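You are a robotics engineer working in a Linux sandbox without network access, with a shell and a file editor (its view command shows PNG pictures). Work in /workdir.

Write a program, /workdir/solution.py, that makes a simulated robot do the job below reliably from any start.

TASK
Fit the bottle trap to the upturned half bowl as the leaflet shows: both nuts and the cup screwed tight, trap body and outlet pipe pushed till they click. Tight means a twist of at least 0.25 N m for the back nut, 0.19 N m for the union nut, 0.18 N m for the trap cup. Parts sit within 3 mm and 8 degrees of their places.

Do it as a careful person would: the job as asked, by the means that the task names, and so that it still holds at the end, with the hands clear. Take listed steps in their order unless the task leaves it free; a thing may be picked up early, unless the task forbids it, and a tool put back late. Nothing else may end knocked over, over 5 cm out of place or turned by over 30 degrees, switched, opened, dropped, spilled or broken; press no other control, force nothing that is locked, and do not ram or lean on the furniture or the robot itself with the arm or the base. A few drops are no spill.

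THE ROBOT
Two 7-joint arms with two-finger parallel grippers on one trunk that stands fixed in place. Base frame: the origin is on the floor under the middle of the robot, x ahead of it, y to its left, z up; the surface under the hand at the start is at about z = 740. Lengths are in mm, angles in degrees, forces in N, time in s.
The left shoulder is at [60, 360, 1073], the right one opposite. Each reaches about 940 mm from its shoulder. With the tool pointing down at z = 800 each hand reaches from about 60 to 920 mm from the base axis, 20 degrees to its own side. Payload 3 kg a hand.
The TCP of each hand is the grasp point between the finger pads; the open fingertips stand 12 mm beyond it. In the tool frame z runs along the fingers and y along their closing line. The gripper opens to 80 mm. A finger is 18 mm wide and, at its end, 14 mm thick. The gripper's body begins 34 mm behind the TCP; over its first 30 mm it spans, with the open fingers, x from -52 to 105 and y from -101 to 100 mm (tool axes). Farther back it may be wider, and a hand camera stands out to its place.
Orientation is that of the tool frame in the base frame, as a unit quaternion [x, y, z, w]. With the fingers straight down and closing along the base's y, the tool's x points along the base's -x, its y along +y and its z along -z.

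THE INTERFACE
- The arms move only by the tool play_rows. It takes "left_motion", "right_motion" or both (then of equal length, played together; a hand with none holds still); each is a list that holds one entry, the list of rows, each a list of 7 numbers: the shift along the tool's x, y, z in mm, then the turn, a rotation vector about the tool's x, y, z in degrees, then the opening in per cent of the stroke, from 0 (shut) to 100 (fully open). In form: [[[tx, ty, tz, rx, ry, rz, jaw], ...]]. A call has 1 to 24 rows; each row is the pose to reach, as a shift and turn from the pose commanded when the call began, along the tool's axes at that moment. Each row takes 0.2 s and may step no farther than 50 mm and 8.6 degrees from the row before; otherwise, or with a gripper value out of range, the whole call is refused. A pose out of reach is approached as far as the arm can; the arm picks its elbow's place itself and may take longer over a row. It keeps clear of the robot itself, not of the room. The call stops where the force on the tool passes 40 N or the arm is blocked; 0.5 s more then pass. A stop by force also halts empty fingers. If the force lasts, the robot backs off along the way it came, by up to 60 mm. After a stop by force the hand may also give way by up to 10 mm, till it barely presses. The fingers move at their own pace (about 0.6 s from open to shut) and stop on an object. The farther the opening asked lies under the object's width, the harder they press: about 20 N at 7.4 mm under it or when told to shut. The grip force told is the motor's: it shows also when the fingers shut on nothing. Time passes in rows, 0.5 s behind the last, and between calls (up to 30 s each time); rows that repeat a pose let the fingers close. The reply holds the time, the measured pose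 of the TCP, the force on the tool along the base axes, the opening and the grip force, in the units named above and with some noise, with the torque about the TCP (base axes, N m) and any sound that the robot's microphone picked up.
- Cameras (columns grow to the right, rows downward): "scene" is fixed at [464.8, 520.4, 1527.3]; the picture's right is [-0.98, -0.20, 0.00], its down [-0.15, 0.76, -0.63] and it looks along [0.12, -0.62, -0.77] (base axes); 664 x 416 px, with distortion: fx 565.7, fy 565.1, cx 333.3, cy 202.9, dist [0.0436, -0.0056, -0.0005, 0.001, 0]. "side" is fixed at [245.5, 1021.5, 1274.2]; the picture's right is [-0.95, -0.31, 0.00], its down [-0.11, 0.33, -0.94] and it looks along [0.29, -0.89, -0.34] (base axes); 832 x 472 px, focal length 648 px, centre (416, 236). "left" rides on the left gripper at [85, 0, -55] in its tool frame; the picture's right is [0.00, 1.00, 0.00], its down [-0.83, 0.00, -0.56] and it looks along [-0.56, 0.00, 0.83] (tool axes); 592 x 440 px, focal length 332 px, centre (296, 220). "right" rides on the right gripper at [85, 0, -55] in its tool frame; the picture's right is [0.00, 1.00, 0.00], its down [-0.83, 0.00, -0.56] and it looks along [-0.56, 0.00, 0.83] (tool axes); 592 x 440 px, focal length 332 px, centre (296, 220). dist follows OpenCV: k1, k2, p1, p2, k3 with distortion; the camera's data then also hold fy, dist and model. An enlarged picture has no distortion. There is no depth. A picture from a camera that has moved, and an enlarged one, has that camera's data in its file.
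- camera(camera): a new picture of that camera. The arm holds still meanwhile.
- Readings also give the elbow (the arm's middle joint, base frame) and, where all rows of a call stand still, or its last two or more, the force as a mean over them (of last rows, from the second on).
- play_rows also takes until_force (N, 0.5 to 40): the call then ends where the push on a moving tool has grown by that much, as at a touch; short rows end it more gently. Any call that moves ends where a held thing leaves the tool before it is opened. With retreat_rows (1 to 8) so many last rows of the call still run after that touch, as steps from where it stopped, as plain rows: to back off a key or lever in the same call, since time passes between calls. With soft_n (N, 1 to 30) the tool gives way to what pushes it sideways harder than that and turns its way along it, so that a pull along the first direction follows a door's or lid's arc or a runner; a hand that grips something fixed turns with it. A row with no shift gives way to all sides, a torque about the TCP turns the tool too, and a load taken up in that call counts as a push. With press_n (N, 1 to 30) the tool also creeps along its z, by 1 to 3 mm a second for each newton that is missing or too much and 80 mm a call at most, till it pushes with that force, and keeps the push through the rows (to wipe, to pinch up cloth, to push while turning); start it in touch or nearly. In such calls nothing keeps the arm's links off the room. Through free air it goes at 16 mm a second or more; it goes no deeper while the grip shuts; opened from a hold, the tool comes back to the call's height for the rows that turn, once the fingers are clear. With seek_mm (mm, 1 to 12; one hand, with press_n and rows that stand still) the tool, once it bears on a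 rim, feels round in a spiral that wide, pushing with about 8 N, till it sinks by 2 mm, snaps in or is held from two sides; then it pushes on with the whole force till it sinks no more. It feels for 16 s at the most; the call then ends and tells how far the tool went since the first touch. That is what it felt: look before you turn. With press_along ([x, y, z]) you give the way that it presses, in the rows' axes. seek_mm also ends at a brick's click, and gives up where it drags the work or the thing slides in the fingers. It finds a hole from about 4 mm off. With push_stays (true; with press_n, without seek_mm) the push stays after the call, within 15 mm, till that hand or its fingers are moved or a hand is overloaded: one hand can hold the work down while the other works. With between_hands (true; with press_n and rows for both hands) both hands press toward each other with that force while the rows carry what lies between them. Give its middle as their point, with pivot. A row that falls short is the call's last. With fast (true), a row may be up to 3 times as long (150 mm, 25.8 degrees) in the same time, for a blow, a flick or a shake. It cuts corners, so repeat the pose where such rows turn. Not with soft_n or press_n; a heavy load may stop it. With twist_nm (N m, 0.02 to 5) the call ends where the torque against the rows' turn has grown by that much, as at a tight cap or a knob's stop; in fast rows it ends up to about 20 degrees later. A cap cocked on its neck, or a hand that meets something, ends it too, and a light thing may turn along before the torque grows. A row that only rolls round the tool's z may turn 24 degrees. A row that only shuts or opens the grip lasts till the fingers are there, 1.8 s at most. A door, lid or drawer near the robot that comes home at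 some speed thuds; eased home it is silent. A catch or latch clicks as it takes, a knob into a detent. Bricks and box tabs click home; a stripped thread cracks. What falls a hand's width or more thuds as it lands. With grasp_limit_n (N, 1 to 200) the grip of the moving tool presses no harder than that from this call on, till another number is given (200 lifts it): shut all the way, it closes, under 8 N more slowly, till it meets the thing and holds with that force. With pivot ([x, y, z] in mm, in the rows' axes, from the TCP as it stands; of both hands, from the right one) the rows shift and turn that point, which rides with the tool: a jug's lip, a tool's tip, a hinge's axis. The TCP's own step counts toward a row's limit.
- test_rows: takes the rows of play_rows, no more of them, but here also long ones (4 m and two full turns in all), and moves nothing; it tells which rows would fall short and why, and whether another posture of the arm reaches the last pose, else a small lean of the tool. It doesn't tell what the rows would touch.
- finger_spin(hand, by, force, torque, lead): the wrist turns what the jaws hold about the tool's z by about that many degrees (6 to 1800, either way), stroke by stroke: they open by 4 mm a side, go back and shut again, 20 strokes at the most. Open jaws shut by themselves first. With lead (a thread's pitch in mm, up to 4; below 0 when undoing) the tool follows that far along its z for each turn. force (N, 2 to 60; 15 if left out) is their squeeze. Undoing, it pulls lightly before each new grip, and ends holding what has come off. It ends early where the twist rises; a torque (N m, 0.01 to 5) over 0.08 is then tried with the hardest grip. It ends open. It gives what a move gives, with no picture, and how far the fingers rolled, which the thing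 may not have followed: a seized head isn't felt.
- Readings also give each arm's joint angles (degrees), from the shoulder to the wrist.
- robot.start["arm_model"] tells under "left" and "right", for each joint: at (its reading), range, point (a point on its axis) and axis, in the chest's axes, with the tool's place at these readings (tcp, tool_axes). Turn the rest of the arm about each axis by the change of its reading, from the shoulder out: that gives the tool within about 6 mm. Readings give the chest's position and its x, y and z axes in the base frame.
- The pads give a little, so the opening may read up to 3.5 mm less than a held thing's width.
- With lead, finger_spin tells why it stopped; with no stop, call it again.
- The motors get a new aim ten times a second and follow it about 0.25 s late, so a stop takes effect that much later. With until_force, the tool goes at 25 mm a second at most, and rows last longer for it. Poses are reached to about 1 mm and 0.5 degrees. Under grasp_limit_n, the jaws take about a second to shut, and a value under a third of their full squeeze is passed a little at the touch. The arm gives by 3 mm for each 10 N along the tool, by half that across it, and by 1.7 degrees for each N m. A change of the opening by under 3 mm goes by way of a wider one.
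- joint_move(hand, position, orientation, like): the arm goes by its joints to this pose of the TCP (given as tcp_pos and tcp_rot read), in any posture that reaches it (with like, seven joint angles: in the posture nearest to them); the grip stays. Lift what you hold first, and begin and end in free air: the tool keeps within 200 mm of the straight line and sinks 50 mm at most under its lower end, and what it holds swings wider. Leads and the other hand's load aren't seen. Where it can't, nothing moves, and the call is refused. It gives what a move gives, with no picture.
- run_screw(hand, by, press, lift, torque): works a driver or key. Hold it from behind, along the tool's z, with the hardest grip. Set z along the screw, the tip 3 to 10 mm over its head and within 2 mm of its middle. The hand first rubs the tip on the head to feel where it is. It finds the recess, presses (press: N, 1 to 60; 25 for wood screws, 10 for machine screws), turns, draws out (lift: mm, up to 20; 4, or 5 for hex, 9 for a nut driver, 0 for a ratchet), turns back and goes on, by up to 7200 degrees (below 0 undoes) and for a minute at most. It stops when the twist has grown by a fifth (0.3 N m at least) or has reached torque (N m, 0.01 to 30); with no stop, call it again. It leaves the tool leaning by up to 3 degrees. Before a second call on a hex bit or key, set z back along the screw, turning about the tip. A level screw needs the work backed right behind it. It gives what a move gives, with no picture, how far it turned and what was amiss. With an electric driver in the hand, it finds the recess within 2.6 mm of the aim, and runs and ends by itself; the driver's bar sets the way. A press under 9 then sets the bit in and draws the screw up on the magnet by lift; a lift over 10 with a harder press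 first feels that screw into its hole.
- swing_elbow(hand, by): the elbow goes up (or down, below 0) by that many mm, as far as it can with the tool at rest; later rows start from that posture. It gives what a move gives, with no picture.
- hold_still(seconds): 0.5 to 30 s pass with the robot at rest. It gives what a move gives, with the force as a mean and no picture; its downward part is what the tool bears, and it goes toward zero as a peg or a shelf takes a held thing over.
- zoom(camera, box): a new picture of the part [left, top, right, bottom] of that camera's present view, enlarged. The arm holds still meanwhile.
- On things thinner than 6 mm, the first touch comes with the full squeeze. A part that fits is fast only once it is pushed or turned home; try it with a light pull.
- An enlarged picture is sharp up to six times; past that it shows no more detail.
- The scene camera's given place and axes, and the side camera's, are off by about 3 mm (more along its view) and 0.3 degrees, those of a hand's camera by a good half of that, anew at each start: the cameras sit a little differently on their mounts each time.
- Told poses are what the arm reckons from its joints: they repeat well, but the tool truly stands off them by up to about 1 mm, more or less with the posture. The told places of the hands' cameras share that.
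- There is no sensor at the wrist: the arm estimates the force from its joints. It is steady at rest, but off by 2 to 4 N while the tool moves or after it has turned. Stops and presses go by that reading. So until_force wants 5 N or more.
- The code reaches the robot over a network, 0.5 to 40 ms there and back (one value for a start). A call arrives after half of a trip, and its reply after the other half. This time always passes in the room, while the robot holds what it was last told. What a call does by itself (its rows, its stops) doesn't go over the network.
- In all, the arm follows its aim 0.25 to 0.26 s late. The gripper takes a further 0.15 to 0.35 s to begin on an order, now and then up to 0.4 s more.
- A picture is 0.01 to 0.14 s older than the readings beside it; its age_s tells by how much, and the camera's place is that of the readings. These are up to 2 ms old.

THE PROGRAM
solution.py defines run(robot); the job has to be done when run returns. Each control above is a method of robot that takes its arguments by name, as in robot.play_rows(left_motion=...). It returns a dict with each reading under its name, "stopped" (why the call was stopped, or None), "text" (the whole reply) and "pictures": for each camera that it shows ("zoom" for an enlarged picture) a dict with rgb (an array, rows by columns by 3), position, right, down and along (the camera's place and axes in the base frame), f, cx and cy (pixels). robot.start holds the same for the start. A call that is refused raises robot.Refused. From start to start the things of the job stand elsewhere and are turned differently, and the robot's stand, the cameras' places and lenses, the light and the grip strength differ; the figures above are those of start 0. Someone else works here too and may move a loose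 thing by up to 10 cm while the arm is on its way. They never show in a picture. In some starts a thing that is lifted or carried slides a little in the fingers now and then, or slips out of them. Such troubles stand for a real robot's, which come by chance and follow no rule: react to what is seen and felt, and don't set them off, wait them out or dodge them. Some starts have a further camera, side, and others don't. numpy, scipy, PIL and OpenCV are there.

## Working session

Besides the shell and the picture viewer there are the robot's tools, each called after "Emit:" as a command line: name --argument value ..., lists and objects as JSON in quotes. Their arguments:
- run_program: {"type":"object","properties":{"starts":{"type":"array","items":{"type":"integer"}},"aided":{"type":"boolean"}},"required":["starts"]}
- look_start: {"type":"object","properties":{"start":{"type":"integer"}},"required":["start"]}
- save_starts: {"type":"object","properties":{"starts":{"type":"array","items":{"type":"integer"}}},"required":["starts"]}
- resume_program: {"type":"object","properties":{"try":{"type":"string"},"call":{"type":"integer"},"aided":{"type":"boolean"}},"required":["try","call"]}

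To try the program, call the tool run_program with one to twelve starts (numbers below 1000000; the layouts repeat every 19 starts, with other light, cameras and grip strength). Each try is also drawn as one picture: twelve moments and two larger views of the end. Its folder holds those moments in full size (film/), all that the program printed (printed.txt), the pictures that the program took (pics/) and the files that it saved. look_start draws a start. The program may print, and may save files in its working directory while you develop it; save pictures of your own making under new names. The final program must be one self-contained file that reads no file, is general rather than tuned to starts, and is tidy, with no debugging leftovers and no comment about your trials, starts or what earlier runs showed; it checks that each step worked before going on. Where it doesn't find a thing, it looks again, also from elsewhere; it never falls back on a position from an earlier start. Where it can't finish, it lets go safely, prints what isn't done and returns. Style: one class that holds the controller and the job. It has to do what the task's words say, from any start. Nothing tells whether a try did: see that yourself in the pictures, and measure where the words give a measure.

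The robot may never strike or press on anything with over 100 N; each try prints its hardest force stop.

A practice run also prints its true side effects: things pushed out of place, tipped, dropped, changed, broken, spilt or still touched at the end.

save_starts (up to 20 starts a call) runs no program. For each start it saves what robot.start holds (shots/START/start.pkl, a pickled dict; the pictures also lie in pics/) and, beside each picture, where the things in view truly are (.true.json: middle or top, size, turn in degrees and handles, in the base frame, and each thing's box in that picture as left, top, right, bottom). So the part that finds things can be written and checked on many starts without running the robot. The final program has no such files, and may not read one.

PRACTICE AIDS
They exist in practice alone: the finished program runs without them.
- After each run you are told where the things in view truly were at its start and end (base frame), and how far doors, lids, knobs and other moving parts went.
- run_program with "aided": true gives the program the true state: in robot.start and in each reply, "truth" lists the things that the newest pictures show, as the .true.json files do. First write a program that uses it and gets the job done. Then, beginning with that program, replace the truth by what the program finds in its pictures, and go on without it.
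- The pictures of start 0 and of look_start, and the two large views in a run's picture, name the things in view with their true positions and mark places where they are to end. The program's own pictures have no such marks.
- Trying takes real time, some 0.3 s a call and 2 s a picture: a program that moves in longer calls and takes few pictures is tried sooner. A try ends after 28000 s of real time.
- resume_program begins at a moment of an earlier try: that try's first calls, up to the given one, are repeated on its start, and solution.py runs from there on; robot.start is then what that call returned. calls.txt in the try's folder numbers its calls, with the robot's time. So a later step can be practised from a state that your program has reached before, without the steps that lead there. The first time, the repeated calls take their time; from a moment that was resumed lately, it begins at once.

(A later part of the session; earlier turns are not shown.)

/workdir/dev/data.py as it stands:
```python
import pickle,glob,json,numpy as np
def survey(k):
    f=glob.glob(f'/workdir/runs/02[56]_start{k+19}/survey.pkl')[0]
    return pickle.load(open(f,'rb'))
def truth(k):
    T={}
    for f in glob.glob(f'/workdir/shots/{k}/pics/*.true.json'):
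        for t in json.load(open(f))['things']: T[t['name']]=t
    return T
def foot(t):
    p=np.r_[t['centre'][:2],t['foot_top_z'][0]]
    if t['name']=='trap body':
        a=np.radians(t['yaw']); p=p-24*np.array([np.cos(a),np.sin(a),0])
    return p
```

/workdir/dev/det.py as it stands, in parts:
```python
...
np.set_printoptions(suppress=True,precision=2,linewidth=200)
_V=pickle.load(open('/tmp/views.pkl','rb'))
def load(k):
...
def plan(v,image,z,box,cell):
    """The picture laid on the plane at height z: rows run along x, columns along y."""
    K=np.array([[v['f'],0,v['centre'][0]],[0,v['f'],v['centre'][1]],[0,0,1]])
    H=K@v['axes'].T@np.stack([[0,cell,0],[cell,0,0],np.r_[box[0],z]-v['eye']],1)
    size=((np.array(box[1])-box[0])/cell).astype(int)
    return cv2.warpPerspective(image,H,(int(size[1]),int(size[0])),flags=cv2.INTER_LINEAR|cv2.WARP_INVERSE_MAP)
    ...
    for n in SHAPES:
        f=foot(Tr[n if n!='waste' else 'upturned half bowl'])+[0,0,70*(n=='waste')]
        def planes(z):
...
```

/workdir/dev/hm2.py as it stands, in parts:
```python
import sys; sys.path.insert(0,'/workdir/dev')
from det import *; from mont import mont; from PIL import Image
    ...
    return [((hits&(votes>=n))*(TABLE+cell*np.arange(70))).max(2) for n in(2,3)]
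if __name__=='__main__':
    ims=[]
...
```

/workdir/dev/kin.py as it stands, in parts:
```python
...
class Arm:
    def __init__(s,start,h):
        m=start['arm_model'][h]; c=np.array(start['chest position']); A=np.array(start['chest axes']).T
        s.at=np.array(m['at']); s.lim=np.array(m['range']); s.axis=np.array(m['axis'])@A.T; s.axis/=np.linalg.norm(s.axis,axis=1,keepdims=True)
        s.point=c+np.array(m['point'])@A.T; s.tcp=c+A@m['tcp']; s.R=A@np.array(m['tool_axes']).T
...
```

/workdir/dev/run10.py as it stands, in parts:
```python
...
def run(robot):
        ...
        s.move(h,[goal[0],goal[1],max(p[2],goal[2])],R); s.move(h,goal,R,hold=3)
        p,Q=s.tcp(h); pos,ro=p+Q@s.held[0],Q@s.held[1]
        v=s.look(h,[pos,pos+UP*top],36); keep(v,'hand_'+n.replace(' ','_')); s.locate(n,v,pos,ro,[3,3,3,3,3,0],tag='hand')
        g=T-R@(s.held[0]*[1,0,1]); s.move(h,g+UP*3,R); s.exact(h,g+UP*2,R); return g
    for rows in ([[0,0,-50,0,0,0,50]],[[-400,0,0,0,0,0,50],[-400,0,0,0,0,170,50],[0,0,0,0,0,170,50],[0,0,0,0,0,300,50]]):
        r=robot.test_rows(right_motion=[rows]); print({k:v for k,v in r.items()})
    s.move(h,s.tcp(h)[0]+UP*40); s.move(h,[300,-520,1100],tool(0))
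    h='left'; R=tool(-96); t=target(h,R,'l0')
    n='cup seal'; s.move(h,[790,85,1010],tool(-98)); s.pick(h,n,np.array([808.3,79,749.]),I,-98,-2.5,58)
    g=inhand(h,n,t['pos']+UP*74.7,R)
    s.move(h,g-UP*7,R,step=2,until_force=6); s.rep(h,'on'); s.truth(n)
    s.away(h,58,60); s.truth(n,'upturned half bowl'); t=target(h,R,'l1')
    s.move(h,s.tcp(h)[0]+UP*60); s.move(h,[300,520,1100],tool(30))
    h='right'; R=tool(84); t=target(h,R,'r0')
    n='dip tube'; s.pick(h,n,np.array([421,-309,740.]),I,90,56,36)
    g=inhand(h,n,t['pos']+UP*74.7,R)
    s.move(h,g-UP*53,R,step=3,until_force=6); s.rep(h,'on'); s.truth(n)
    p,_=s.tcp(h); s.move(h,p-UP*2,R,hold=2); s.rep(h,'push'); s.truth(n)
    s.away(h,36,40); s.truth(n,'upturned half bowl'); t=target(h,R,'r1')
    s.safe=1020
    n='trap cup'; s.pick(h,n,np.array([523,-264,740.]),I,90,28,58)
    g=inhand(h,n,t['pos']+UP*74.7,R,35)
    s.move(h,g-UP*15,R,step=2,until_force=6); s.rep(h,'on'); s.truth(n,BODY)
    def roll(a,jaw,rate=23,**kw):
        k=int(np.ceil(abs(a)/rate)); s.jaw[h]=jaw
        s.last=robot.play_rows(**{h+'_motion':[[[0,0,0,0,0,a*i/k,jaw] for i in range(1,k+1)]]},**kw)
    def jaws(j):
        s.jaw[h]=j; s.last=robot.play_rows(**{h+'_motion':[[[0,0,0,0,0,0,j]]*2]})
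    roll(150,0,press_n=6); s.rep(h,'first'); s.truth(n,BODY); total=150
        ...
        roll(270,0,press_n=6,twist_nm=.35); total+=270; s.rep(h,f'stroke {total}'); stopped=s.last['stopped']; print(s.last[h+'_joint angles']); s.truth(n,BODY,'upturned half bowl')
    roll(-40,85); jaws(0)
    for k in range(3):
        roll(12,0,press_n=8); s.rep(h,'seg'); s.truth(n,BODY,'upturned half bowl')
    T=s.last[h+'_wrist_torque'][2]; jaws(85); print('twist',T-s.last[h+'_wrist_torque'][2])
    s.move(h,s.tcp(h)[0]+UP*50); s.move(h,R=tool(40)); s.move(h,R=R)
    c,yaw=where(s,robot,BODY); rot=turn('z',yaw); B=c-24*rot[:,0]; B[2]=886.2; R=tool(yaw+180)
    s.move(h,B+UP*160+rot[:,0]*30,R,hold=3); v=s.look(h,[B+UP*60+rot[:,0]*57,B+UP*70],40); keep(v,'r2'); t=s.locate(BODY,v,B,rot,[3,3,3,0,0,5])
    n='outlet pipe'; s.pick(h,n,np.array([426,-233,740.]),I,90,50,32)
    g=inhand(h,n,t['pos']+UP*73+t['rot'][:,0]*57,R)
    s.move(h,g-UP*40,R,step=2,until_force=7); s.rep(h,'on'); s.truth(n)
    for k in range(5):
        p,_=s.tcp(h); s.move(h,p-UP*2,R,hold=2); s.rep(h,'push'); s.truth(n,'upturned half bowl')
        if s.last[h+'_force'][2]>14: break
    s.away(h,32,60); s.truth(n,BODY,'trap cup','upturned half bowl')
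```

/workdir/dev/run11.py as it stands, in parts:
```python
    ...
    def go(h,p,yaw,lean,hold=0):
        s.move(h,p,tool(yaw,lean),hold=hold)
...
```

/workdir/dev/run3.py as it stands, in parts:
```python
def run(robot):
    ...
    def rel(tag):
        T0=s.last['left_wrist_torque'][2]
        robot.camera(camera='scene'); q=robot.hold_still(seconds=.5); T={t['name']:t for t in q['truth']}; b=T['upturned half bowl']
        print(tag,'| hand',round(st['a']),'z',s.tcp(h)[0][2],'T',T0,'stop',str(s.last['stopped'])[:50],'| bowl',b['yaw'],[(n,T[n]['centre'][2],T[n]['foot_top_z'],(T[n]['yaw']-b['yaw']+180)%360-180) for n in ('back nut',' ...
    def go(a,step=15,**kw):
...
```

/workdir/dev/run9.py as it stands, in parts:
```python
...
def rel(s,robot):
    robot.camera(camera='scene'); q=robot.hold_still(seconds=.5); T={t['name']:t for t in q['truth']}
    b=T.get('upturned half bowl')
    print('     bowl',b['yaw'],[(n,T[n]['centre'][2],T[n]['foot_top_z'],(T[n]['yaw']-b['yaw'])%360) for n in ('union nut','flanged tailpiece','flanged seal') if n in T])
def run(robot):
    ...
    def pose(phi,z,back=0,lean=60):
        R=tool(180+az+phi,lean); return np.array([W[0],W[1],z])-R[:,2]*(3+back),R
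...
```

```bash
cd /workdir && cat > dev/m1.py <<'E'
"""Fits the bottle trap to the upturned half bowl, in the order of its leaflet.

The hand cameras survey the table. Parts are found and measured by fitting the edges of their
drawn shapes to the pictures; everything else goes into a height map that the hands keep clear of.
Lengths are in mm and angles in degrees. A part's pose is the middle of its foot and its axes.
"""
import functools
import itertools

import cv2
import numpy as np
from scipy import ndimage
from scipy.optimize import least_squares
from scipy.spatial.transform import Rotation

UP = np.array([0.0, 0.0, 1.0])
LEVEL = np.eye(3)
TABLE = 740.0
REST_TOP = TABLE + 9
BOWL_TOP = TABLE + 70
AREA = np.array([[280.0, -640.0], [1120.0, 520.0]])
CELL = 4.0


# ---------------------------------------------------------------- the kit

def ring(inner, outer, height):
    return (inner, 0), (outer, 0), (outer, height), (inner, height)


def tube(inner, outer, height):
    return (inner, 0), (outer - .8, 0), (outer, .8), (outer, height - .8), (outer - .8, height), (inner, height)


def torus(radius, half):
    return tuple((radius + half * np.cos(a), half + half * np.sin(a)) for a in np.radians(np.arange(-75, 285, 30)))


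def kit_part(outline, colour, seat, width=0, tips=0, onto=(), drop=0.0, socket=None):
    """A turned part, drawn as an outline of (radius, height) corners.

    colour: its share of white in red, green and blue. seat: the height of its foot over the bowl's
    top when fitted. width, tips: its width between the fingers, and the fingertips' height over its
    foot. onto: the parts that it is aimed at. drop: how far over its seat it is let go.
    """
    pieces = [(0, 0, outline)] + ([(SOCKET_OFFSET, 0, socket)] if socket else [])
    return dict(pieces=pieces, colour=np.array(colour), seat=seat, width=width, tips=tips, onto=onto, drop=drop,
                height=max(z for _, z in outline), radius=max(r for r, _ in outline))


SOCKET_OFFSET = 57
WASTE, RUBBER, FIBRE, BACK_NUT, SEAL = 'waste', 'rubber washer', 'fibre washer', 'back nut', 'flanged seal'
TAILPIECE, UNION_NUT, BODY, CUP_SEAL = 'tailpiece', 'union nut', 'trap body', 'cup seal'
DIP_TUBE, CUP, OUTLET = 'dip tube', 'trap cup', 'outlet pipe'
WHITE, GREY, BLACK = (.95, .95, .95), (.62, .63, .66), (.19, .19, .2)
PARTS = {
    WASTE: kit_part(((19, 0), (23.5, 0), (23.5, 35.1), (22.6, 36), (19.9, 36), (19, 35.1)), (.6, .6, .6), 0),
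    RUBBER: kit_part(ring(24, 30, 5), BLACK, 0, 60, -2.5, [WASTE], 4.5),
    FIBRE: kit_part(ring(24, 30, 3), (.75, .32, .27), 5, 60, -2.5, [WASTE], 4.5),
    BACK_NUT: kit_part(((23.9, 0), (30, 0), (30, 3), (28.4, 3), (28.4, 14), (23.9, 14)), GREY, 8, 57, 3.5, [WASTE], 10),
    SEAL: kit_part(((13, 0), (17.7, 0), (18.5, .8), (18.5, 9), (22.4, 9), (22.4, 11), (15.5, 11), (15.5, 16),
                    (14.6, 16.9), (13, 16.9)), (.28, .48, .8), 27, 45, 7, [WASTE], 2.5),
    TAILPIECE: kit_part(((16, 0), (22.4, 0), (22.4, 2), (19, 2), (19, 61.2), (18.2, 62), (16, 62)),
                        WHITE, 38, 38, 40, [SEAL], .5),
    UNION_NUT: kit_part(((24, 0), (28.1, 0), (28.1, 21.2), (19.5, 21.2), (19.5, 17.8), (24, 17.8)),
                        WHITE, 24, 56, 11, [TAILPIECE], 23),
    BODY: kit_part(((19.4, 0), (24.2, 0), (24.2, 25), (28.5, 25), (28.5, 62.3), (25.1, 62.3), (25.1, 74.7),
                    (21.9, 74.7), (21.9, 60.3), (24, 60.3), (24, 30), (19.4, 24)), WHITE, 76.2, 57, 45, [TAILPIECE],
                   socket=((0, 24), (10, 26), (16, 32), (18.7, 38), (19.2, 57), (19.2, 73), (17.2, 73),
                           (16.35, 72.2), (16.35, 57), (0, 57))),
    CUP_SEAL: kit_part(torus(26.8, 1.55), (.3, .5, .3), 138.5, 57, -2.5, [BODY], 4),
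    DIP_TUBE: kit_part(tube(15, 18, 68), GREY, 100, 36, 56, [BODY], .5),
    CUP: kit_part(((25.7, 0), (29.2, 0), (29.2, 14), (28.4, 14), (28.4, 40.2), (27.3, 44), (0, 47), (0, 43),
                   (25.7, 40)), WHITE, 141.5, 57, 28, [BODY], 7),
    OUTLET: kit_part(tube(13.5, 16, 75), BLACK, 133, 32, 50, [BODY]),
}
ORDER = [name for name in PARTS if name != WASTE]
RINGS = (RUBBER, FIBRE, CUP_SEAL)
PADS = [np.array([(-36, s * 52, .5), (36, s * 52, .5), (36, s * 96, .5), (-36, s * 96, .5)]) for s in (-1, 1)]


def model_of(name):
    """What is drawn for a part: its pieces, what else may hide them, and flat marks."""
    return dict(pieces=PARTS[name]['pieces'], blockers=[], marks=PADS if name == WASTE else [])


# ---------------------------------------------------------------- geometry

def turn(axis, degrees):
    return Rotation.from_euler(axis, degrees, degrees=True).as_matrix()


def heading(vector):
    return np.degrees(np.arctan2(vector[1], vector[0]))


def tilt(rot):
    return np.degrees(np.arccos(np.clip(rot[2, 2], -1, 1)))


def wrap(degrees, period=360):
    return (degrees + period / 2) % period - period / 2


def grid(*axes):
    return np.stack(np.meshgrid(*axes, indexing='ij'), -1).reshape(-1, len(axes)).astype(float)


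def around(span, step):
    return np.arange(-int(span / step), int(span / step) + 1) * step


def circle(radius, count):
    a = np.linspace(0, 2 * np.pi, count, endpoint=False)
    return radius * np.stack([np.cos(a), np.sin(a), 0 * a], 1)


@functools.lru_cache(maxsize=None)
def section(outline, cell=.25):
    """The inside of an outline, on a grid over radius and height."""
    corners = np.array(outline, float)
    r, z = (np.indices((corners.max(0) / cell).astype(int) + 2) + .5) * cell
    inside = np.zeros(r.shape, bool)
    for a, b in zip(corners, np.roll(corners, -1, 0)):
        if a[1] != b[1]:
            inside ^= ((a[1] > z) != (b[1] > z)) & (r < a[0] + (z - a[1]) * (b[0] - a[0]) / (b[1] - a[1]))
    return inside


def hidden(points, eye, pieces, cell=.25):
    """Which of the points the pieces hide from the eye."""
    ray = eye - points
    ray /= np.linalg.norm(ray, axis=1, keepdims=True)
    out = np.zeros(len(points), bool)
    for x0, z0, outline in pieces:
        inside = section(outline)
        radius, height = np.array(inside.shape) * cell
        size = np.hypot(radius, height / 2)
        t = (([x0, 0, z0 + height / 2] - points) * ray).sum(1)[:, None] + np.arange(-size, size, .8)
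        q = points[:, None] + np.maximum(t, .6)[..., None] * ray[:, None]
        i = np.minimum(np.hypot(q[..., 0] - x0, q[..., 1]) / cell, inside.shape[0] - 1).astype(int)
        j = np.floor((q[..., 2] - z0) / cell).astype(int)
        out |= (inside[i, np.clip(j, 0, inside.shape[1] - 1)] & (j >= 0)).any(1)
    return out


def sides(outline):
    """An outline's corners, the sides that leave them, and the sides' outward normals."""
    corners = np.array(outline, float)
    along = np.roll(corners, -1, 0) - corners
    return corners, along, along[:, ::-1] * [1, -1] / np.linalg.norm(along, axis=1, keepdims=True)


def visible_edges(model, eye, spacing=1.5):
    """Points, tangents and weights of the model's edges as seen from the eye, in the model's frame."""
    rows = []

    def add(points, tangents, normals, weights):
        rows.append(np.hstack([points, np.broadcast_to(tangents, points.shape), np.broadcast_to(normals, points.shape),
                               np.broadcast_to(weights, len(points))[:, None]]))

    def add_line(a, b, normal):
        length = np.linalg.norm(b - a)
        add(np.linspace(a, b, int(length / spacing) + 2)[1:-1], (b - a) / length, normal, 1.0)

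    for x0, z0, outline in model['pieces']:
        origin = np.array([x0, 0, z0], float)
        e = eye - origin
        corners, along, normals = sides(outline)
        for (r, z), side, before, after in zip(corners, along, np.roll(normals, 1, 0), normals):
            if r > 1:
                out = circle(1, int(2 * np.pi * r / spacing))
                faces = [n[0] * (out @ e - r) + n[1] * (e[2] - z) > 0 for n in (before, after)]
                convex = before[0] * after[1] - before[1] * after[0] > 0
                bend = before @ after
                crease = 0 if bend > .8 else .3 if bend > .3 else 1 if convex else .4
                n = (before + after) / np.linalg.norm(before + after)
                add(origin + r * out + z * UP, np.cross(UP, out), n[0] * out + n[1] * UP,
                    np.where(faces[0] != faces[1], 1.0 * convex, faces[0] * crease))
            if after[0] > .3 and np.linalg.norm(side) > 4:
                cosine = (r - after[1] / after[0] * (e[2] - z)) / max(np.hypot(e[0], e[1]), 1e-6)
                for sign in (-1, 1) if abs(cosine) < 1 else ():
                    a = np.arctan2(e[1], e[0]) + sign * np.arccos(cosine)
                    lift = np.array([[np.cos(a), np.sin(a), 0], UP])
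                    add_line(origin + [r, z] @ lift, origin + ([r, z] + side) @ lift, after @ lift)
    for mark in model['marks']:
        for a, b in zip(mark, np.roll(mark, -1, 0)):
            add_line(a, b, UP)
    rows = np.concatenate(rows)
    rows = rows[rows[:, 9] > 0]
    rows = rows[~hidden(rows[:, :3] + .35 * rows[:, 6:9], eye, model['pieces'] + model['blockers'])]
    return rows[:, :3], rows[:, 3:6], rows[:, 9]


def surface(pieces, spacing=3.0):
    """Points just outside the pieces' faces, and their normals."""
    points, normals = [], []
    for x0, z0, outline in pieces:
        for corner, side, n in zip(*sides(outline)):
            count = int(np.linalg.norm(side) / spacing) + 1
            for r, z in corner + side * (np.arange(count)[:, None] + .5) / count + .4 * n:
                out = circle(1, int(2 * np.pi * abs(r) / spacing) + 1)
                points.append([x0, 0, z0 + z] + r * out)
                normals.append(n[0] * out + n[1] * UP)
    return np.concatenate(points), np.concatenate(normals)


# ---------------------------------------------------------------- pictures

def make_view(picture):
    """A picture with its camera, its gradients and a mask of the pixels that may be used."""
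    tone = cv2.GaussianBlur(np.sqrt(picture['rgb'].astype(np.float32) + 8), (0, 0), 1.1)
    gx, gy = cv2.Sobel(tone, -1, 1, 0, scale=1 / 8), cv2.Sobel(tone, -1, 0, 1, scale=1 / 8)
    free = np.zeros(tone.shape[:2], np.float32)
    free[3:-3, 3:-3] = 1
    axes = Rotation.from_matrix(np.stack([picture['right'], picture['down'], picture['along']], 1)).as_matrix()
    return dict(rgb=picture['rgb'], tone=tone, gx=gx, gy=gy, free=free, flows={},
                noise=max(float(np.median(np.sqrt((gx ** 2 + gy ** 2).sum(2)))), .02),
                eye=np.array(picture['position'], float), axes=axes, f=picture['f'],
                centre=np.array([picture['cx'], picture['cy']]) - .5)


def project(view, points):
    q = (points - view['eye']) @ view['axes']
    return q[..., :2] / np.maximum(q[..., 2:], 1) * view['f'] + view['centre']


def sample(image, pixels):
    """The image's values at any array of (column, row) places; nought outside."""
    flat = pixels.reshape(-1, 2).astype(np.float32)
    padded = np.pad(flat, ((0, -len(flat) % 1000 or 1000), (0, 0))).reshape(-1, 1000, 2)
    values = cv2.remap(image, padded, None, cv2.INTER_LINEAR).reshape(-1, *image.shape[2:])
    return values[:len(flat)].reshape(*pixels.shape[:-1], *image.shape[2:])


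def is_free(view, points):
    return sample(view['free'], project(view, points)) > .99


def lay_flat(view, image, origin, row_step, column_step, shape):
    """The image as it falls on a grid in space."""
    lens = np.array([[view['f'], 0, view['centre'][0]], [0, view['f'], view['centre'][1]], [0, 0, 1]])
    warp = lens @ view['axes'].T @ np.stack([column_step, row_step, origin - view['eye']], 1)
    return cv2.warpPerspective(image, warp, (int(shape[1]), int(shape[0])),
                               flags=cv2.INTER_LINEAR | cv2.WARP_INVERSE_MAP)


def edge_field(gx, gy, free, noise, window):
    """Edge directions as doubled angles, with each clear edge counting about one."""
    total = np.ones((1, 3), np.float32)
    a, b = cv2.transform(gx * gx - gy * gy, total), cv2.transform(2 * gx * gy, total)
    size = cv2.magnitude(a, b)
    weight = (size >= .5 * cv2.dilate(size, np.ones((window, window)))) * free / (size + (4 * noise) ** 2)
    return np.dstack([a * weight, b * weight]).astype(np.float32)


def doubled(tangents):
    a = 2 * np.arctan2(tangents[..., 0], -tangents[..., 1])
    return np.stack([np.cos(a), np.sin(a)], -1)


def match(model, views, pos, rot, shifts, blur=.6):
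    """How well the model's edges lie on the pictures' edges after each of the shifts."""
    score, total = np.zeros(len(shifts)), 1e-9
    for view in views:
        points, tangents, weights = visible_edges(model, rot.T @ (view['eye'] - pos), 3.0)
        points = pos + points @ rot.T
        wanted = doubled(project(view, points + .1 * tangents @ rot.T) - project(view, points)) * weights[:, None]
        spread = round(max(.7, blur * view['f'] / np.linalg.norm(pos - view['eye'])), 1)
        if spread not in view['flows']:
            field = edge_field(view['gx'], view['gy'], view['free'], view['noise'], 5)
            view['flows'][spread] = cv2.GaussianBlur(field, (0, 0), spread)
        score += (sample(view['flows'][spread], project(view, points + shifts[:, None])) * wanted).sum((1, 2))
        total += weights.sum()
    return score / total


def nearest_edges(view, pixels, normals, reach):
    """For each pixel, the distance along its normal to the likeliest edge, and that edge's strength."""
    steps = around(np.ceil(reach) + 1, .5)
    line = pixels[:, None] + steps[:, None] * normals[:, None]
    gx, gy = sample(view['gx'], line), sample(view['gy'], line)
    nx, ny = normals[:, None, :1], normals[:, None, 1:]
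    slope, across = np.linalg.norm(gx * nx + gy * ny, axis=2), np.linalg.norm(gx * ny - gy * nx, axis=2)
    mid = slope[:, 1:-1]
    peak = (mid >= slope[:, :-2]) & (mid > slope[:, 2:]) & (mid > 2 * across[:, 1:-1]) & (mid > 2 * view['noise'])
    strength = peak * mid / (mid + 5 * view['noise'])
    i, k = np.arange(len(pixels)), np.argmax(strength * np.exp(-.5 * (steps[1:-1] / reach) ** 2), 1)
    a, b, c = slope[i, k], slope[i, k + 1], slope[i, k + 2]
    return steps[k + 1] + .25 * np.clip((a - c) / np.minimum(a - 2 * b + c, -1e-9), -1, 1), strength[i, k]


def fit(model, views, pos, rot, freedom, frame=LEVEL, windows=(1.5, 1, .8, .5, .35, .35)):
    """Refines a pose. freedom: how far it may shift along and turn about the frame's axes.

    The score is the share of the model's edges that the pictures confirm.
    """
    pos0, rot0 = pos, rot
    both = np.kron(np.eye(2), frame)
    prior = both @ np.diag(np.maximum(np.r_[freedom[:3], np.radians(freedom[3:])], 1e-5) ** -2) @ both.T
    for stage, window in enumerate(windows):
        if stage in (0, 2):
            edges = [visible_edges(model, rot.T @ (view['eye'] - pos)) for view in views]
        slopes, gaps, trusts, confirmed, total = [], [], [], 0, 0
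        for view, (points, tangents, weights) in zip(views, edges):
            seen = is_free(view, pos + points @ rot.T)
            if seen.sum() < 15:
                continue
            arms, weights = points[seen] @ rot.T, weights[seen]
            pixels = project(view, pos + arms)
            normals = (project(view, pos + arms + .1 * tangents[seen] @ rot.T) - pixels)[:, ::-1] * [-1, 1]
            normals /= np.linalg.norm(normals, axis=1, keepdims=True) + 1e-12
            scale = view['f'] / np.linalg.norm(pos + arms - view['eye'], axis=1).mean()
            gap, strength = nearest_edges(view, pixels, normals, max(window * scale, 1.5))
            slope = np.stack([((project(view, pos + arms + .1 * d) - pixels) * normals).sum(1) for d in LEVEL], 1)
            slopes.append(np.hstack([slope, np.cross(arms, slope)]) / (.1 * scale))
            gaps.append(gap / scale)
            trusts.append(weights * strength)
            confirmed += weights[(strength > 0) & (abs(gap) < max(.3 * scale, 1.2))].sum()
            total += weights.sum()
        if not total:
            return dict(pos=pos0, rot=rot0, score=0.0, seen=0.0)
        slopes, gaps, trusts = map(np.concatenate, (slopes, gaps, trusts))
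        moved = np.r_[pos - pos0, Rotation.from_matrix(rot @ rot0.T).as_rotvec()]
        step = np.zeros(6)
        for _ in range(5):
            w = trusts / (1 + ((gaps - slopes @ step) / (.4 * window)) ** 2) ** 2 / .4 ** 2
            step = np.linalg.solve(slopes.T @ (w[:, None] * slopes) + prior, slopes.T @ (w * gaps) - prior @ moved)
        pos, rot = pos + step[:3], Rotation.from_rotvec(step[3:]).as_matrix() @ rot
    return dict(pos=pos, rot=rot, score=confirmed / total, seen=total / sum(e[2].sum() for e in edges))


def colour_of(name, views, pos, rot):
    """The colour of a part's brighter faces, as a share of white."""
    pieces = PARTS[name]['pieces']
    points, normals = surface(pieces)
    colours = [np.zeros((0, 3))]
    for view in views:
        eye = rot.T @ (view['eye'] - pos)
        facing = points[((eye - points) * normals).sum(1) > .3 * np.linalg.norm(eye)]
        facing = pos + facing[~hidden(facing, eye, pieces)] @ rot.T
        colours.append(sample(view['rgb'], project(view, facing[is_free(view, facing)])) / view['white'])
    colours = np.concatenate(colours)
    if len(colours) < 20:
        return np.zeros(3)
    order = np.argsort(colours.sum(1))
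    return np.median(colours[order[int(.4 * len(order)):]], 0)


def likeness(name, colour):
    """One for the part's own colour, falling to nought for another hue or brightness."""
    off = np.log((colour + .1) / (PARTS[name]['colour'] + .1))
    return float(np.exp(-.5 * (off.mean() / .55) ** 2 - .5 * (np.linalg.norm(off - off.mean()) / .25) ** 2))


def edge_plan(views, box, cell=1.0):
    """A function that gives, for a height, the edges on which the views agree, as seen from above."""
    @functools.lru_cache(maxsize=None)
    def at(z):
        total, count = 0, .7
        for view in views:
            tone, free = (lay_flat(view, view[key], np.r_[box[0], z], *cell * LEVEL[:2], (box[1] - box[0]) / cell)
                          for key in ('tone', 'free'))
            free = cv2.erode(free, np.ones((3, 3)))
            gx, gy = cv2.Sobel(tone, -1, 0, 1, scale=1 / 8), cv2.Sobel(tone, -1, 1, 0, scale=1 / 8)
            total, count = total + edge_field(gx, gy, free, view['noise'], 3), count + free
        return cv2.GaussianBlur(total / count[..., None], (0, 0), .7)
    return lambda z: at(2 * round(z / 2))


def upright_places(name, plan, box, floor, cell=1.0, count=6):
    """The poses at which the rims of the part, standing on that floor, fit the plan best."""
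    def rims(model, lowest):
        points, tangents, weights = visible_edges(model, 1e4 * UP, .7)
        keep = (weights > .9) & (points[:, 2] > lowest)
        return [(z, points[keep & (points[:, 2] == z), :2] / cell, tangents[keep & (points[:, 2] == z), :2])
                for z in np.unique(points[keep, 2])]

    model, top, n = model_of(name), PARTS[name]['height'], int(32 / cell)
    score = 0
    for z, points, tangents in rims(dict(model, pieces=model['pieces'][:1], marks=[]), top - 7):
        kernel = np.zeros((2 * n + 1, 2 * n + 1, 2), np.float32)
        np.add.at(kernel, tuple(np.round(points + n).astype(int).T), doubled(tangents))
        score = score + sum(cv2.filter2D(plan(floor + z)[..., c], -1, kernel[..., c]) for c in (0, 1))
    peaks = np.argwhere((score == cv2.dilate(score, np.ones((9, 9)))) & (score > 0))
    peaks = peaks[np.argsort(-score[tuple(peaks.T)])]
    yaws = np.zeros(len(peaks))
    if name in (WASTE, BODY):
        peaks, choices, table = peaks[:100], np.arange(-180, 180, 2.0), []
        whole = rims(model, 0 if name == WASTE else top - 7)
        for yaw in choices:
            spin = turn('z', yaw)[:2, :2].T
            table.append(sum((sample(plan(floor + z), (peaks[:, None] + points[::3] @ spin)[..., ::-1])
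                              * doubled(tangents[::3] @ spin)).sum((1, 2)) for z, points, tangents in whole))
        order = np.argsort(-np.max(table, 0))
        peaks, yaws = peaks[order], choices[np.argmax(table, 0)][order]
    return [(np.r_[box[0] + peak * cell, floor], turn('z', yaw)) for peak, yaw in zip(peaks[:count], yaws)]


def judge(name, views, pos, rot, freedom):
    """Fits the part in the nearest views that show it; the merit weighs its shape and its colour."""
    probe = pos + (circle(PARTS[name]['radius'], 12) + UP * PARTS[name]['height']) @ rot.T
    showing = [view for view in views if is_free(view, probe).mean() > .6]
    showing = sorted(showing, key=lambda view: np.linalg.norm(view['eye'] - pos))[:4]
    found = fit(model_of(name), showing, pos, rot, freedom, windows=(2.5, 1.5, 1, .8, .6))
    found['colour'] = colour_of(name, showing, found['pos'], found['rot'])
    found['merit'] = found['score'] * likeness(name, found['colour'])
    return found


def stereo_points(a, b, cell=1.25, size=720, span=160):
    """Points in space from two views taken side by side."""
    baseline = np.linalg.norm(b['eye'] - a['eye'])
    right = (b['eye'] - a['eye']) / baseline
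    down = np.cross(right, UP) / np.linalg.norm(np.cross(right, UP))
    sight = a['axes'][:, 2]
    origin = a['eye'] + sight * (TABLE - a['eye'][2]) / sight[2] - (right * (size + span) + down * size) * cell / 2
    where = origin, down * cell, right * cell, (size, size + span)
    first, second = (lay_flat(v, np.clip(v['tone'] * 15, 0, 255).astype(np.uint8), *where) for v in (a, b))
    free_a, free_b = (cv2.erode(lay_flat(v, v['free'], *where), np.ones((7, 7))) > .99 for v in (a, b))
    matcher = cv2.StereoSGBM_create(-8, span, 5, P1=300, P2=2400, disp12MaxDiff=1, preFilterCap=15, uniquenessRatio=15,
                                    speckleWindowSize=80, speckleRange=1, mode=cv2.STEREO_SGBM_MODE_SGBM_3WAY)
    shift = matcher.compute(first, second) / 16
    texture = abs(cv2.Sobel(first, cv2.CV_32F, 1, 0, scale=1 / 8)).max(2)
    i, j = np.nonzero(free_a & (shift > -8) & (texture > 30 * a['noise']))
    both = free_b[i, np.clip(np.round(j - shift[i, j]).astype(int), 0, size + span - 1)]
    i, j = i[both], j[both]
    flat, apart = origin + (np.outer(i, down) + np.outer(j, right)) * cell, shift[i, j, None] * cell
    return flat + (a['eye'] - flat) * apart / (apart + baseline)


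def height_map(views):
    """The heights over AREA on which at least two pairs of views agree."""
    shape = (*((AREA[1] - AREA[0]) / CELL).astype(int), 70)
    votes, hits = np.zeros(shape, np.uint8), np.zeros(shape, bool)
    for a, b in itertools.combinations(views, 2):
        if a['hand'] == b['hand'] and 40 < np.linalg.norm(a['eye'] - b['eye']) < 225:
            cells = np.floor((stereo_points(a, b) - [*AREA[0], TABLE - CELL / 2]) / CELL).astype(int)
            hit = np.zeros(shape, bool)
            hit[tuple(cells[((cells >= 0) & (cells < shape)).all(1)].T)] = True
            hits |= hit
            votes += ndimage.binary_dilation(hit)
    return (TABLE + CELL * ((hits & (votes >= 2)) * np.arange(shape[2])).max(2)).astype(np.float32)

E
cat > dev/t_det.py <<'E'
import sys,time; sys.path.insert(0,'/workdir/dev')
from m1 import *
from data import survey,truth,foot
import pickle
np.set_printoptions(suppress=True,precision=2,linewidth=220)
OLD=pickle.load(open('/tmp/views.pkl','rb'))
TN={WASTE:'upturned half bowl',TAILPIECE:'flanged tailpiece'}
def load(k,cal=True):
    V=[]
    for s,o in zip(survey(k),OLD[k]):
        v=make_view(s['pic']); v['free']=o['free']; v['hand']=s['hand']
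        if cal: v['eye']=o['eye']
        V.append(v)
    for h in('left','right'):
        w=np.percentile(np.concatenate([v['rgb'][::4,::4].reshape(-1,3) for v in V if v['hand']==h]),90,axis=0)
        for v in V:
            if v['hand']==h: v['white']=w
    return V
if __name__=='__main__':
  box=np.array([[330.,-540],[960,360]]); out=[]
  for k in map(int,sys.argv[2:]):
    V=load(k); T=truth(k); plan=edge_plan(V,box); t0=time.time()
    for n in PARTS:
        f=foot(T[TN.get(n,n)]); floor=BOWL_TOP if n==WASTE else REST_TOP if n in RINGS else TABLE
        for pos,rot in upright_places(n,plan,box,floor):
            r=judge(n,V,pos,rot,[3,3,1.5,0,0,3*(n in(WASTE,BODY))])
            out.append((k,n,np.linalg.norm(r['pos'][:2]-f[:2]),r['score'],r['colour'],r['pos'],heading(r['rot'][:,0])-T[TN.get(n,n)]['yaw'],r['seen']))
    print(k,time.time()-t0)
  pickle.dump(out,open(sys.argv[1],'wb'))
E
cat > dev/t_det2.py <<'E'
import sys; sys.path.insert(0,'/workdir/dev')
from m1 import *; import pickle
np.set_printoptions(suppress=True,precision=2,linewidth=220)
O=pickle.load(open('/tmp/o1.pkl','rb'))+pickle.load(open('/tmp/o2.pkl','rb'))
for n in PARTS:
    good=[o for o in O if o[1]==n and o[2]<4]; bad=[o for o in O if o[1]==n and o[2]>=8]
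    C=np.array([o[4] for o in good]); m=lambda o:o[3]*likeness(n,o[4])
    b=max(bad,key=m)
    print(f"{n:14s} n={len({o[0] for o in good})} err {max(o[2] for o in good):.1f} score {min(o[3] for o in good):.2f}-{max(o[3] for o in good):.2f} col",C.min(0),np.median(C,0),C.max(0),f"merit {min(map(m,good)):.2f} | bad {m(b):.2f} sc {b[3]:.2f} k{b[0]}",b[5].round(),b[4], 'yaw',np.abs(wrap(np.array([o[6] for o in good]),180 if n==WASTE else 360)).max().round(1) if n in(WASTE,BODY) else '')
E
(OMP_NUM_THREADS=1 python dev/t_det.py /tmp/o1.pkl $(seq 0 9) | tail -1 & OMP_NUM_THREADS=1 python dev/t_det.py /tmp/o2.pkl $(seq 10 18) | tail -1; wait); python dev/t_det2.py
```

```text
18 14.62682819366455
9 12.777627229690552
waste          n=19 err 3.1 score 0.35-0.85 col [0.57 0.61 0.63] [0.63 0.65 0.65] [0.69 0.69 0.69] merit 0.35 | bad 0.37 sc 0.37 k6 [ 699. -471.  807.] [0.59 0.6  0.63] yaw 2.1
rubber washer  n=19 err 2.0 score 0.69-0.85 col [0.15 0.14 0.14] [0.24 0.26 0.25] [0.28 0.3  0.29] merit 0.60 | bad 0.20 sc 0.49 k7 [ 604. -405.  747.] [0.47 0.41 0.33] yaw 
fibre washer   n=19 err 1.5 score 0.72-0.84 col [0.69 0.29 0.21] [0.79 0.39 0.32] [0.89 0.44 0.36] merit 0.62 | bad 0.10 sc 0.53 k6 [ 605. -355.  749.] [0.49 0.42 0.33] yaw 
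back nut       n=19 err 1.4 score 0.69-0.81 col [0.68 0.74 0.77] [0.76 0.82 0.87] [0.82 0.91 0.96] merit 0.60 | bad 0.40 sc 0.43 k3 [ 775. -200.  740.] [0.79 0.82 0.82] yaw 
flanged seal   n=19 err 1.2 score 0.69-0.84 col [0.28 0.53 0.91] [0.36 0.61 0.98] [0.41 0.66 1.04] merit 0.63 | bad 0.06 sc 0.36 k14 [543.  64. 742.] [0.35 0.46 0.46] yaw 
tailpiece      n=19 err 2.2 score 0.64-0.90 col [0.71 0.75 0.75] [0.78 0.8  0.8 ] [0.84 0.87 0.87] merit 0.61 | bad 0.60 sc 0.60 k12 [ 457. -403.  741.] [0.97 0.97 0.94] yaw 
union nut      n=19 err 2.1 score 0.63-0.93 col [0.94 0.94 0.95] [1.05 1.07 1.07] [1.2  1.21 1.23] merit 0.58 | bad 0.53 sc 0.58 k10 [427. 151. 740.] [0.72 0.76 0.78] yaw 
trap body      n=19 err 1.5 score 0.61-0.84 col [0.72 0.74 0.74] [0.85 0.88 0.88] [0.91 0.93 0.95] merit 0.60 | bad 0.30 sc 0.32 k12 [ 458. -400.  740.] [1.07 1.01 0.95] yaw 0.6
cup seal       n=19 err 1.5 score 0.69-0.80 col [0.27 0.47 0.28] [0.35 0.58 0.37] [0.41 0.66 0.41] merit 0.60 | bad 0.26 sc 0.41 k6 [633. 208. 749.] [0.38 0.48 0.43] yaw 
dip tube       n=19 err 1.3 score 0.71-0.92 col [0.44 0.48 0.48] [0.55 0.58 0.6 ] [0.61 0.69 0.7 ] merit 0.69 | bad 0.63 sc 0.66 k14 [ 858. -337.  740.] [0.74 0.77 0.76] yaw 
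trap cup       n=19 err 1.7 score 0.61-0.82 col [1.11 1.14 1.16] [1.2  1.23 1.24] [1.26 1.27 1.3 ] merit 0.55 | bad 0.41 sc 0.43 k6 [ 672. -188.  738.] [0.8  0.84 0.84] yaw 
outlet pipe    n=19 err 1.9 score 0.45-0.80 col [0.19 0.21 0.21] [0.25 0.27 0.26] [0.32 0.33 0.35] merit 0.43 | bad 0.34 sc 0.49 k6 [570. 113. 738.] [0.31 0.36 0.38] yaw 
```

```bash
cd /workdir && python - <<'E'
import re
s=open('dev/m1.py').read()
s=s.replace("WHITE, GREY, BLACK = (.95, .95, .95), (.62, .63, .66), (.19, .19, .2)\n","WHITE, BLACK = (.9, .92, .92), (.24, .25, .25)\n")
s=s.replace("(19, 35.1)), (.6, .6, .6), 0)","(19, 35.1)), (.63, .65, .65), 0)").replace("(.75, .32, .27)","(.79, .39, .32)").replace("(23.9, 14)), GREY,","(23.9, 14)), (.74, .79, .83),").replace("(.28, .48, .8)","(.36, .6, .96)").replace("(.3, .5, .3)","(.35, .58, .37)").replace("tube(15, 18, 68), GREY","tube(15, 18, 68), (.55, .58, .6)")
s=s.replace("""                        WHITE, 24, 56""","""                        (1.05, 1.07, 1.07), 24, 56""").replace("(25.7, 40)), WHITE,","(25.7, 40)), (1.15, 1.18, 1.18),")
old=s[s.index("    model, top, n = model_of(name)"):s.index("def judge")]
new='''    model, top, n = model_of(name), PARTS[name]['height'], int(32 / cell)
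    main, score = rims(dict(model, pieces=model['pieces'][:1], marks=[]), top - 7), 0
    for z, points, tangents in main:
        kernel = np.zeros((2 * n + 1, 2 * n + 1, 2), np.float32)
        np.add.at(kernel, tuple(np.round(points + n).astype(int).T), doubled(tangents))
        score = score + sum(cv2.filter2D(plan(floor + z)[..., c], -1, kernel[..., c]) for c in (0, 1))
    peaks = np.argwhere(score == cv2.dilate(score, np.ones((9, 9))))
    peaks = peaks[np.argsort(-score[tuple(peaks.T)])][:100]
    yaws = np.arange(-180, 180, 2.0) if name in (WASTE, BODY) else [0.0]
    whole, table = rims(model, 0 if name == WASTE else top - 7), []
    for yaw in yaws:
        spin = turn('z', yaw)[:2, :2].T
        table.append(np.hstack([(sample(plan(floor + z), (peaks[:, None] + points[::2] @ spin)[..., ::-1])
                                 * doubled(tangents[::2] @ spin)).sum(2) for z, points, tangents in whole]).mean(1))
    return [(np.r_[box[0] + peaks[i] * cell, floor], turn('z', yaws[np.argmax(table, 0)[i]]), np.max(table, 0)[i])
            for i in np.argsort(-np.max(table, 0))[:count]]


'''
s=s.replace(old,new); open('dev/m1.py','w').write(s)
s=open('dev/t_det.py').read().replace("for pos,rot in up","for pos,rot,rim in up").replace("r['seen']))","r['seen'],rim))"); open('dev/t_det.py','w').write(s)
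E
cat > dev/t_det2.py <<'E'
import sys; sys.path.insert(0,'/workdir/dev')
from m1 import *; import pickle
np.set_printoptions(suppress=True,precision=2,linewidth=220)
O=pickle.load(open('/tmp/o1.pkl','rb'))+pickle.load(open('/tmp/o2.pkl','rb'))
m=lambda o:o[3]*likeness(o[1],o[4])*max(o[8],0)
for n in PARTS:
    R=[]
    for k in range(19):
        g=max([o for o in O if o[:2]==(k,n) and o[2]<4],key=m); b=max([o for o in O if o[:2]==(k,n) and o[2]>=8],key=m); R.append((m(b)/m(g),g,b))
    r,g,b=max(R,key=lambda x:x[0])
    print(f"{n:14s} merit {min(m(x[1]) for x in R):.2f}-{max(m(x[1]) for x in R):.2f} rim {min(x[1][8] for x in R):.2f} worst ratio {r:.2f} k{g[0]} good {g[3]:.2f} {g[8]:.2f} bad {b[3]:.2f} {b[8]:.2f}",b[5].round(),f"max bad {max(m(x[2]) for x in R):.2f}")
E
(OMP_NUM_THREADS=1 python dev/t_det.py /tmp/o1.pkl $(seq 0 9) | tail -1 & OMP_NUM_THREADS=1 python dev/t_det.py /tmp/o2.pkl $(seq 10 18) | tail -1; wait); python dev/t_det2.py
```

```text
18 17.340720176696777
9 15.794621706008911
waste          merit 0.10-0.44 rim 0.23 worst ratio 0.31 k7 good 0.50 0.23 bad 0.31 0.12 [ 698. -512.  810.] max bad 0.04
rubber washer  merit 0.24-0.34 rim 0.34 worst ratio 0.37 k10 good 0.82 0.37 bad 0.51 0.32 [434. 157. 747.] max bad 0.09
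fibre washer   merit 0.29-0.39 rim 0.42 worst ratio 0.15 k6 good 0.80 0.43 bad 0.53 0.31 [ 605. -355.  749.] max bad 0.05
back nut       merit 0.32-0.47 rim 0.46 worst ratio 0.29 k11 good 0.78 0.49 bad 0.43 0.29 [ 743. -266.  745.] max bad 0.12
flanged seal   merit 0.28-0.38 rim 0.40 worst ratio 0.05 k7 good 0.73 0.43 bad 0.36 0.28 [504. 113. 743.] max bad 0.01
tailpiece      merit 0.24-0.42 rim 0.35 worst ratio 0.49 k8 good 0.70 0.36 bad 0.45 0.28 [ 506. -400.  740.] max bad 0.13
union nut      merit 0.27-0.52 rim 0.44 worst ratio 0.35 k13 good 0.63 0.44 bad 0.54 0.25 [429. 244. 740.] max bad 0.13
trap body      merit 0.27-0.44 rim 0.43 worst ratio 0.18 k13 good 0.61 0.44 bad 0.21 0.23 [679. -88. 740.] max bad 0.05
cup seal       merit 0.17-0.32 rim 0.27 worst ratio 0.44 k14 good 0.69 0.27 bad 0.66 0.34 [ 654. -507.  748.] max bad 0.08
dip tube       merit 0.28-0.46 rim 0.35 worst ratio 0.60 k15 good 0.71 0.39 bad 0.48 0.40 [ 645. -392.  739.] max bad 0.20
trap cup       merit 0.31-0.47 rim 0.43 worst ratio 0.29 k13 good 0.61 0.53 bad 0.42 0.23 [ 430. -204.  742.] max bad 0.09
outlet pipe    merit 0.20-0.38 rim 0.37 worst ratio 0.38 k6 good 0.64 0.49 bad 0.49 0.28 [570. 113. 738.] max bad 0.11
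```

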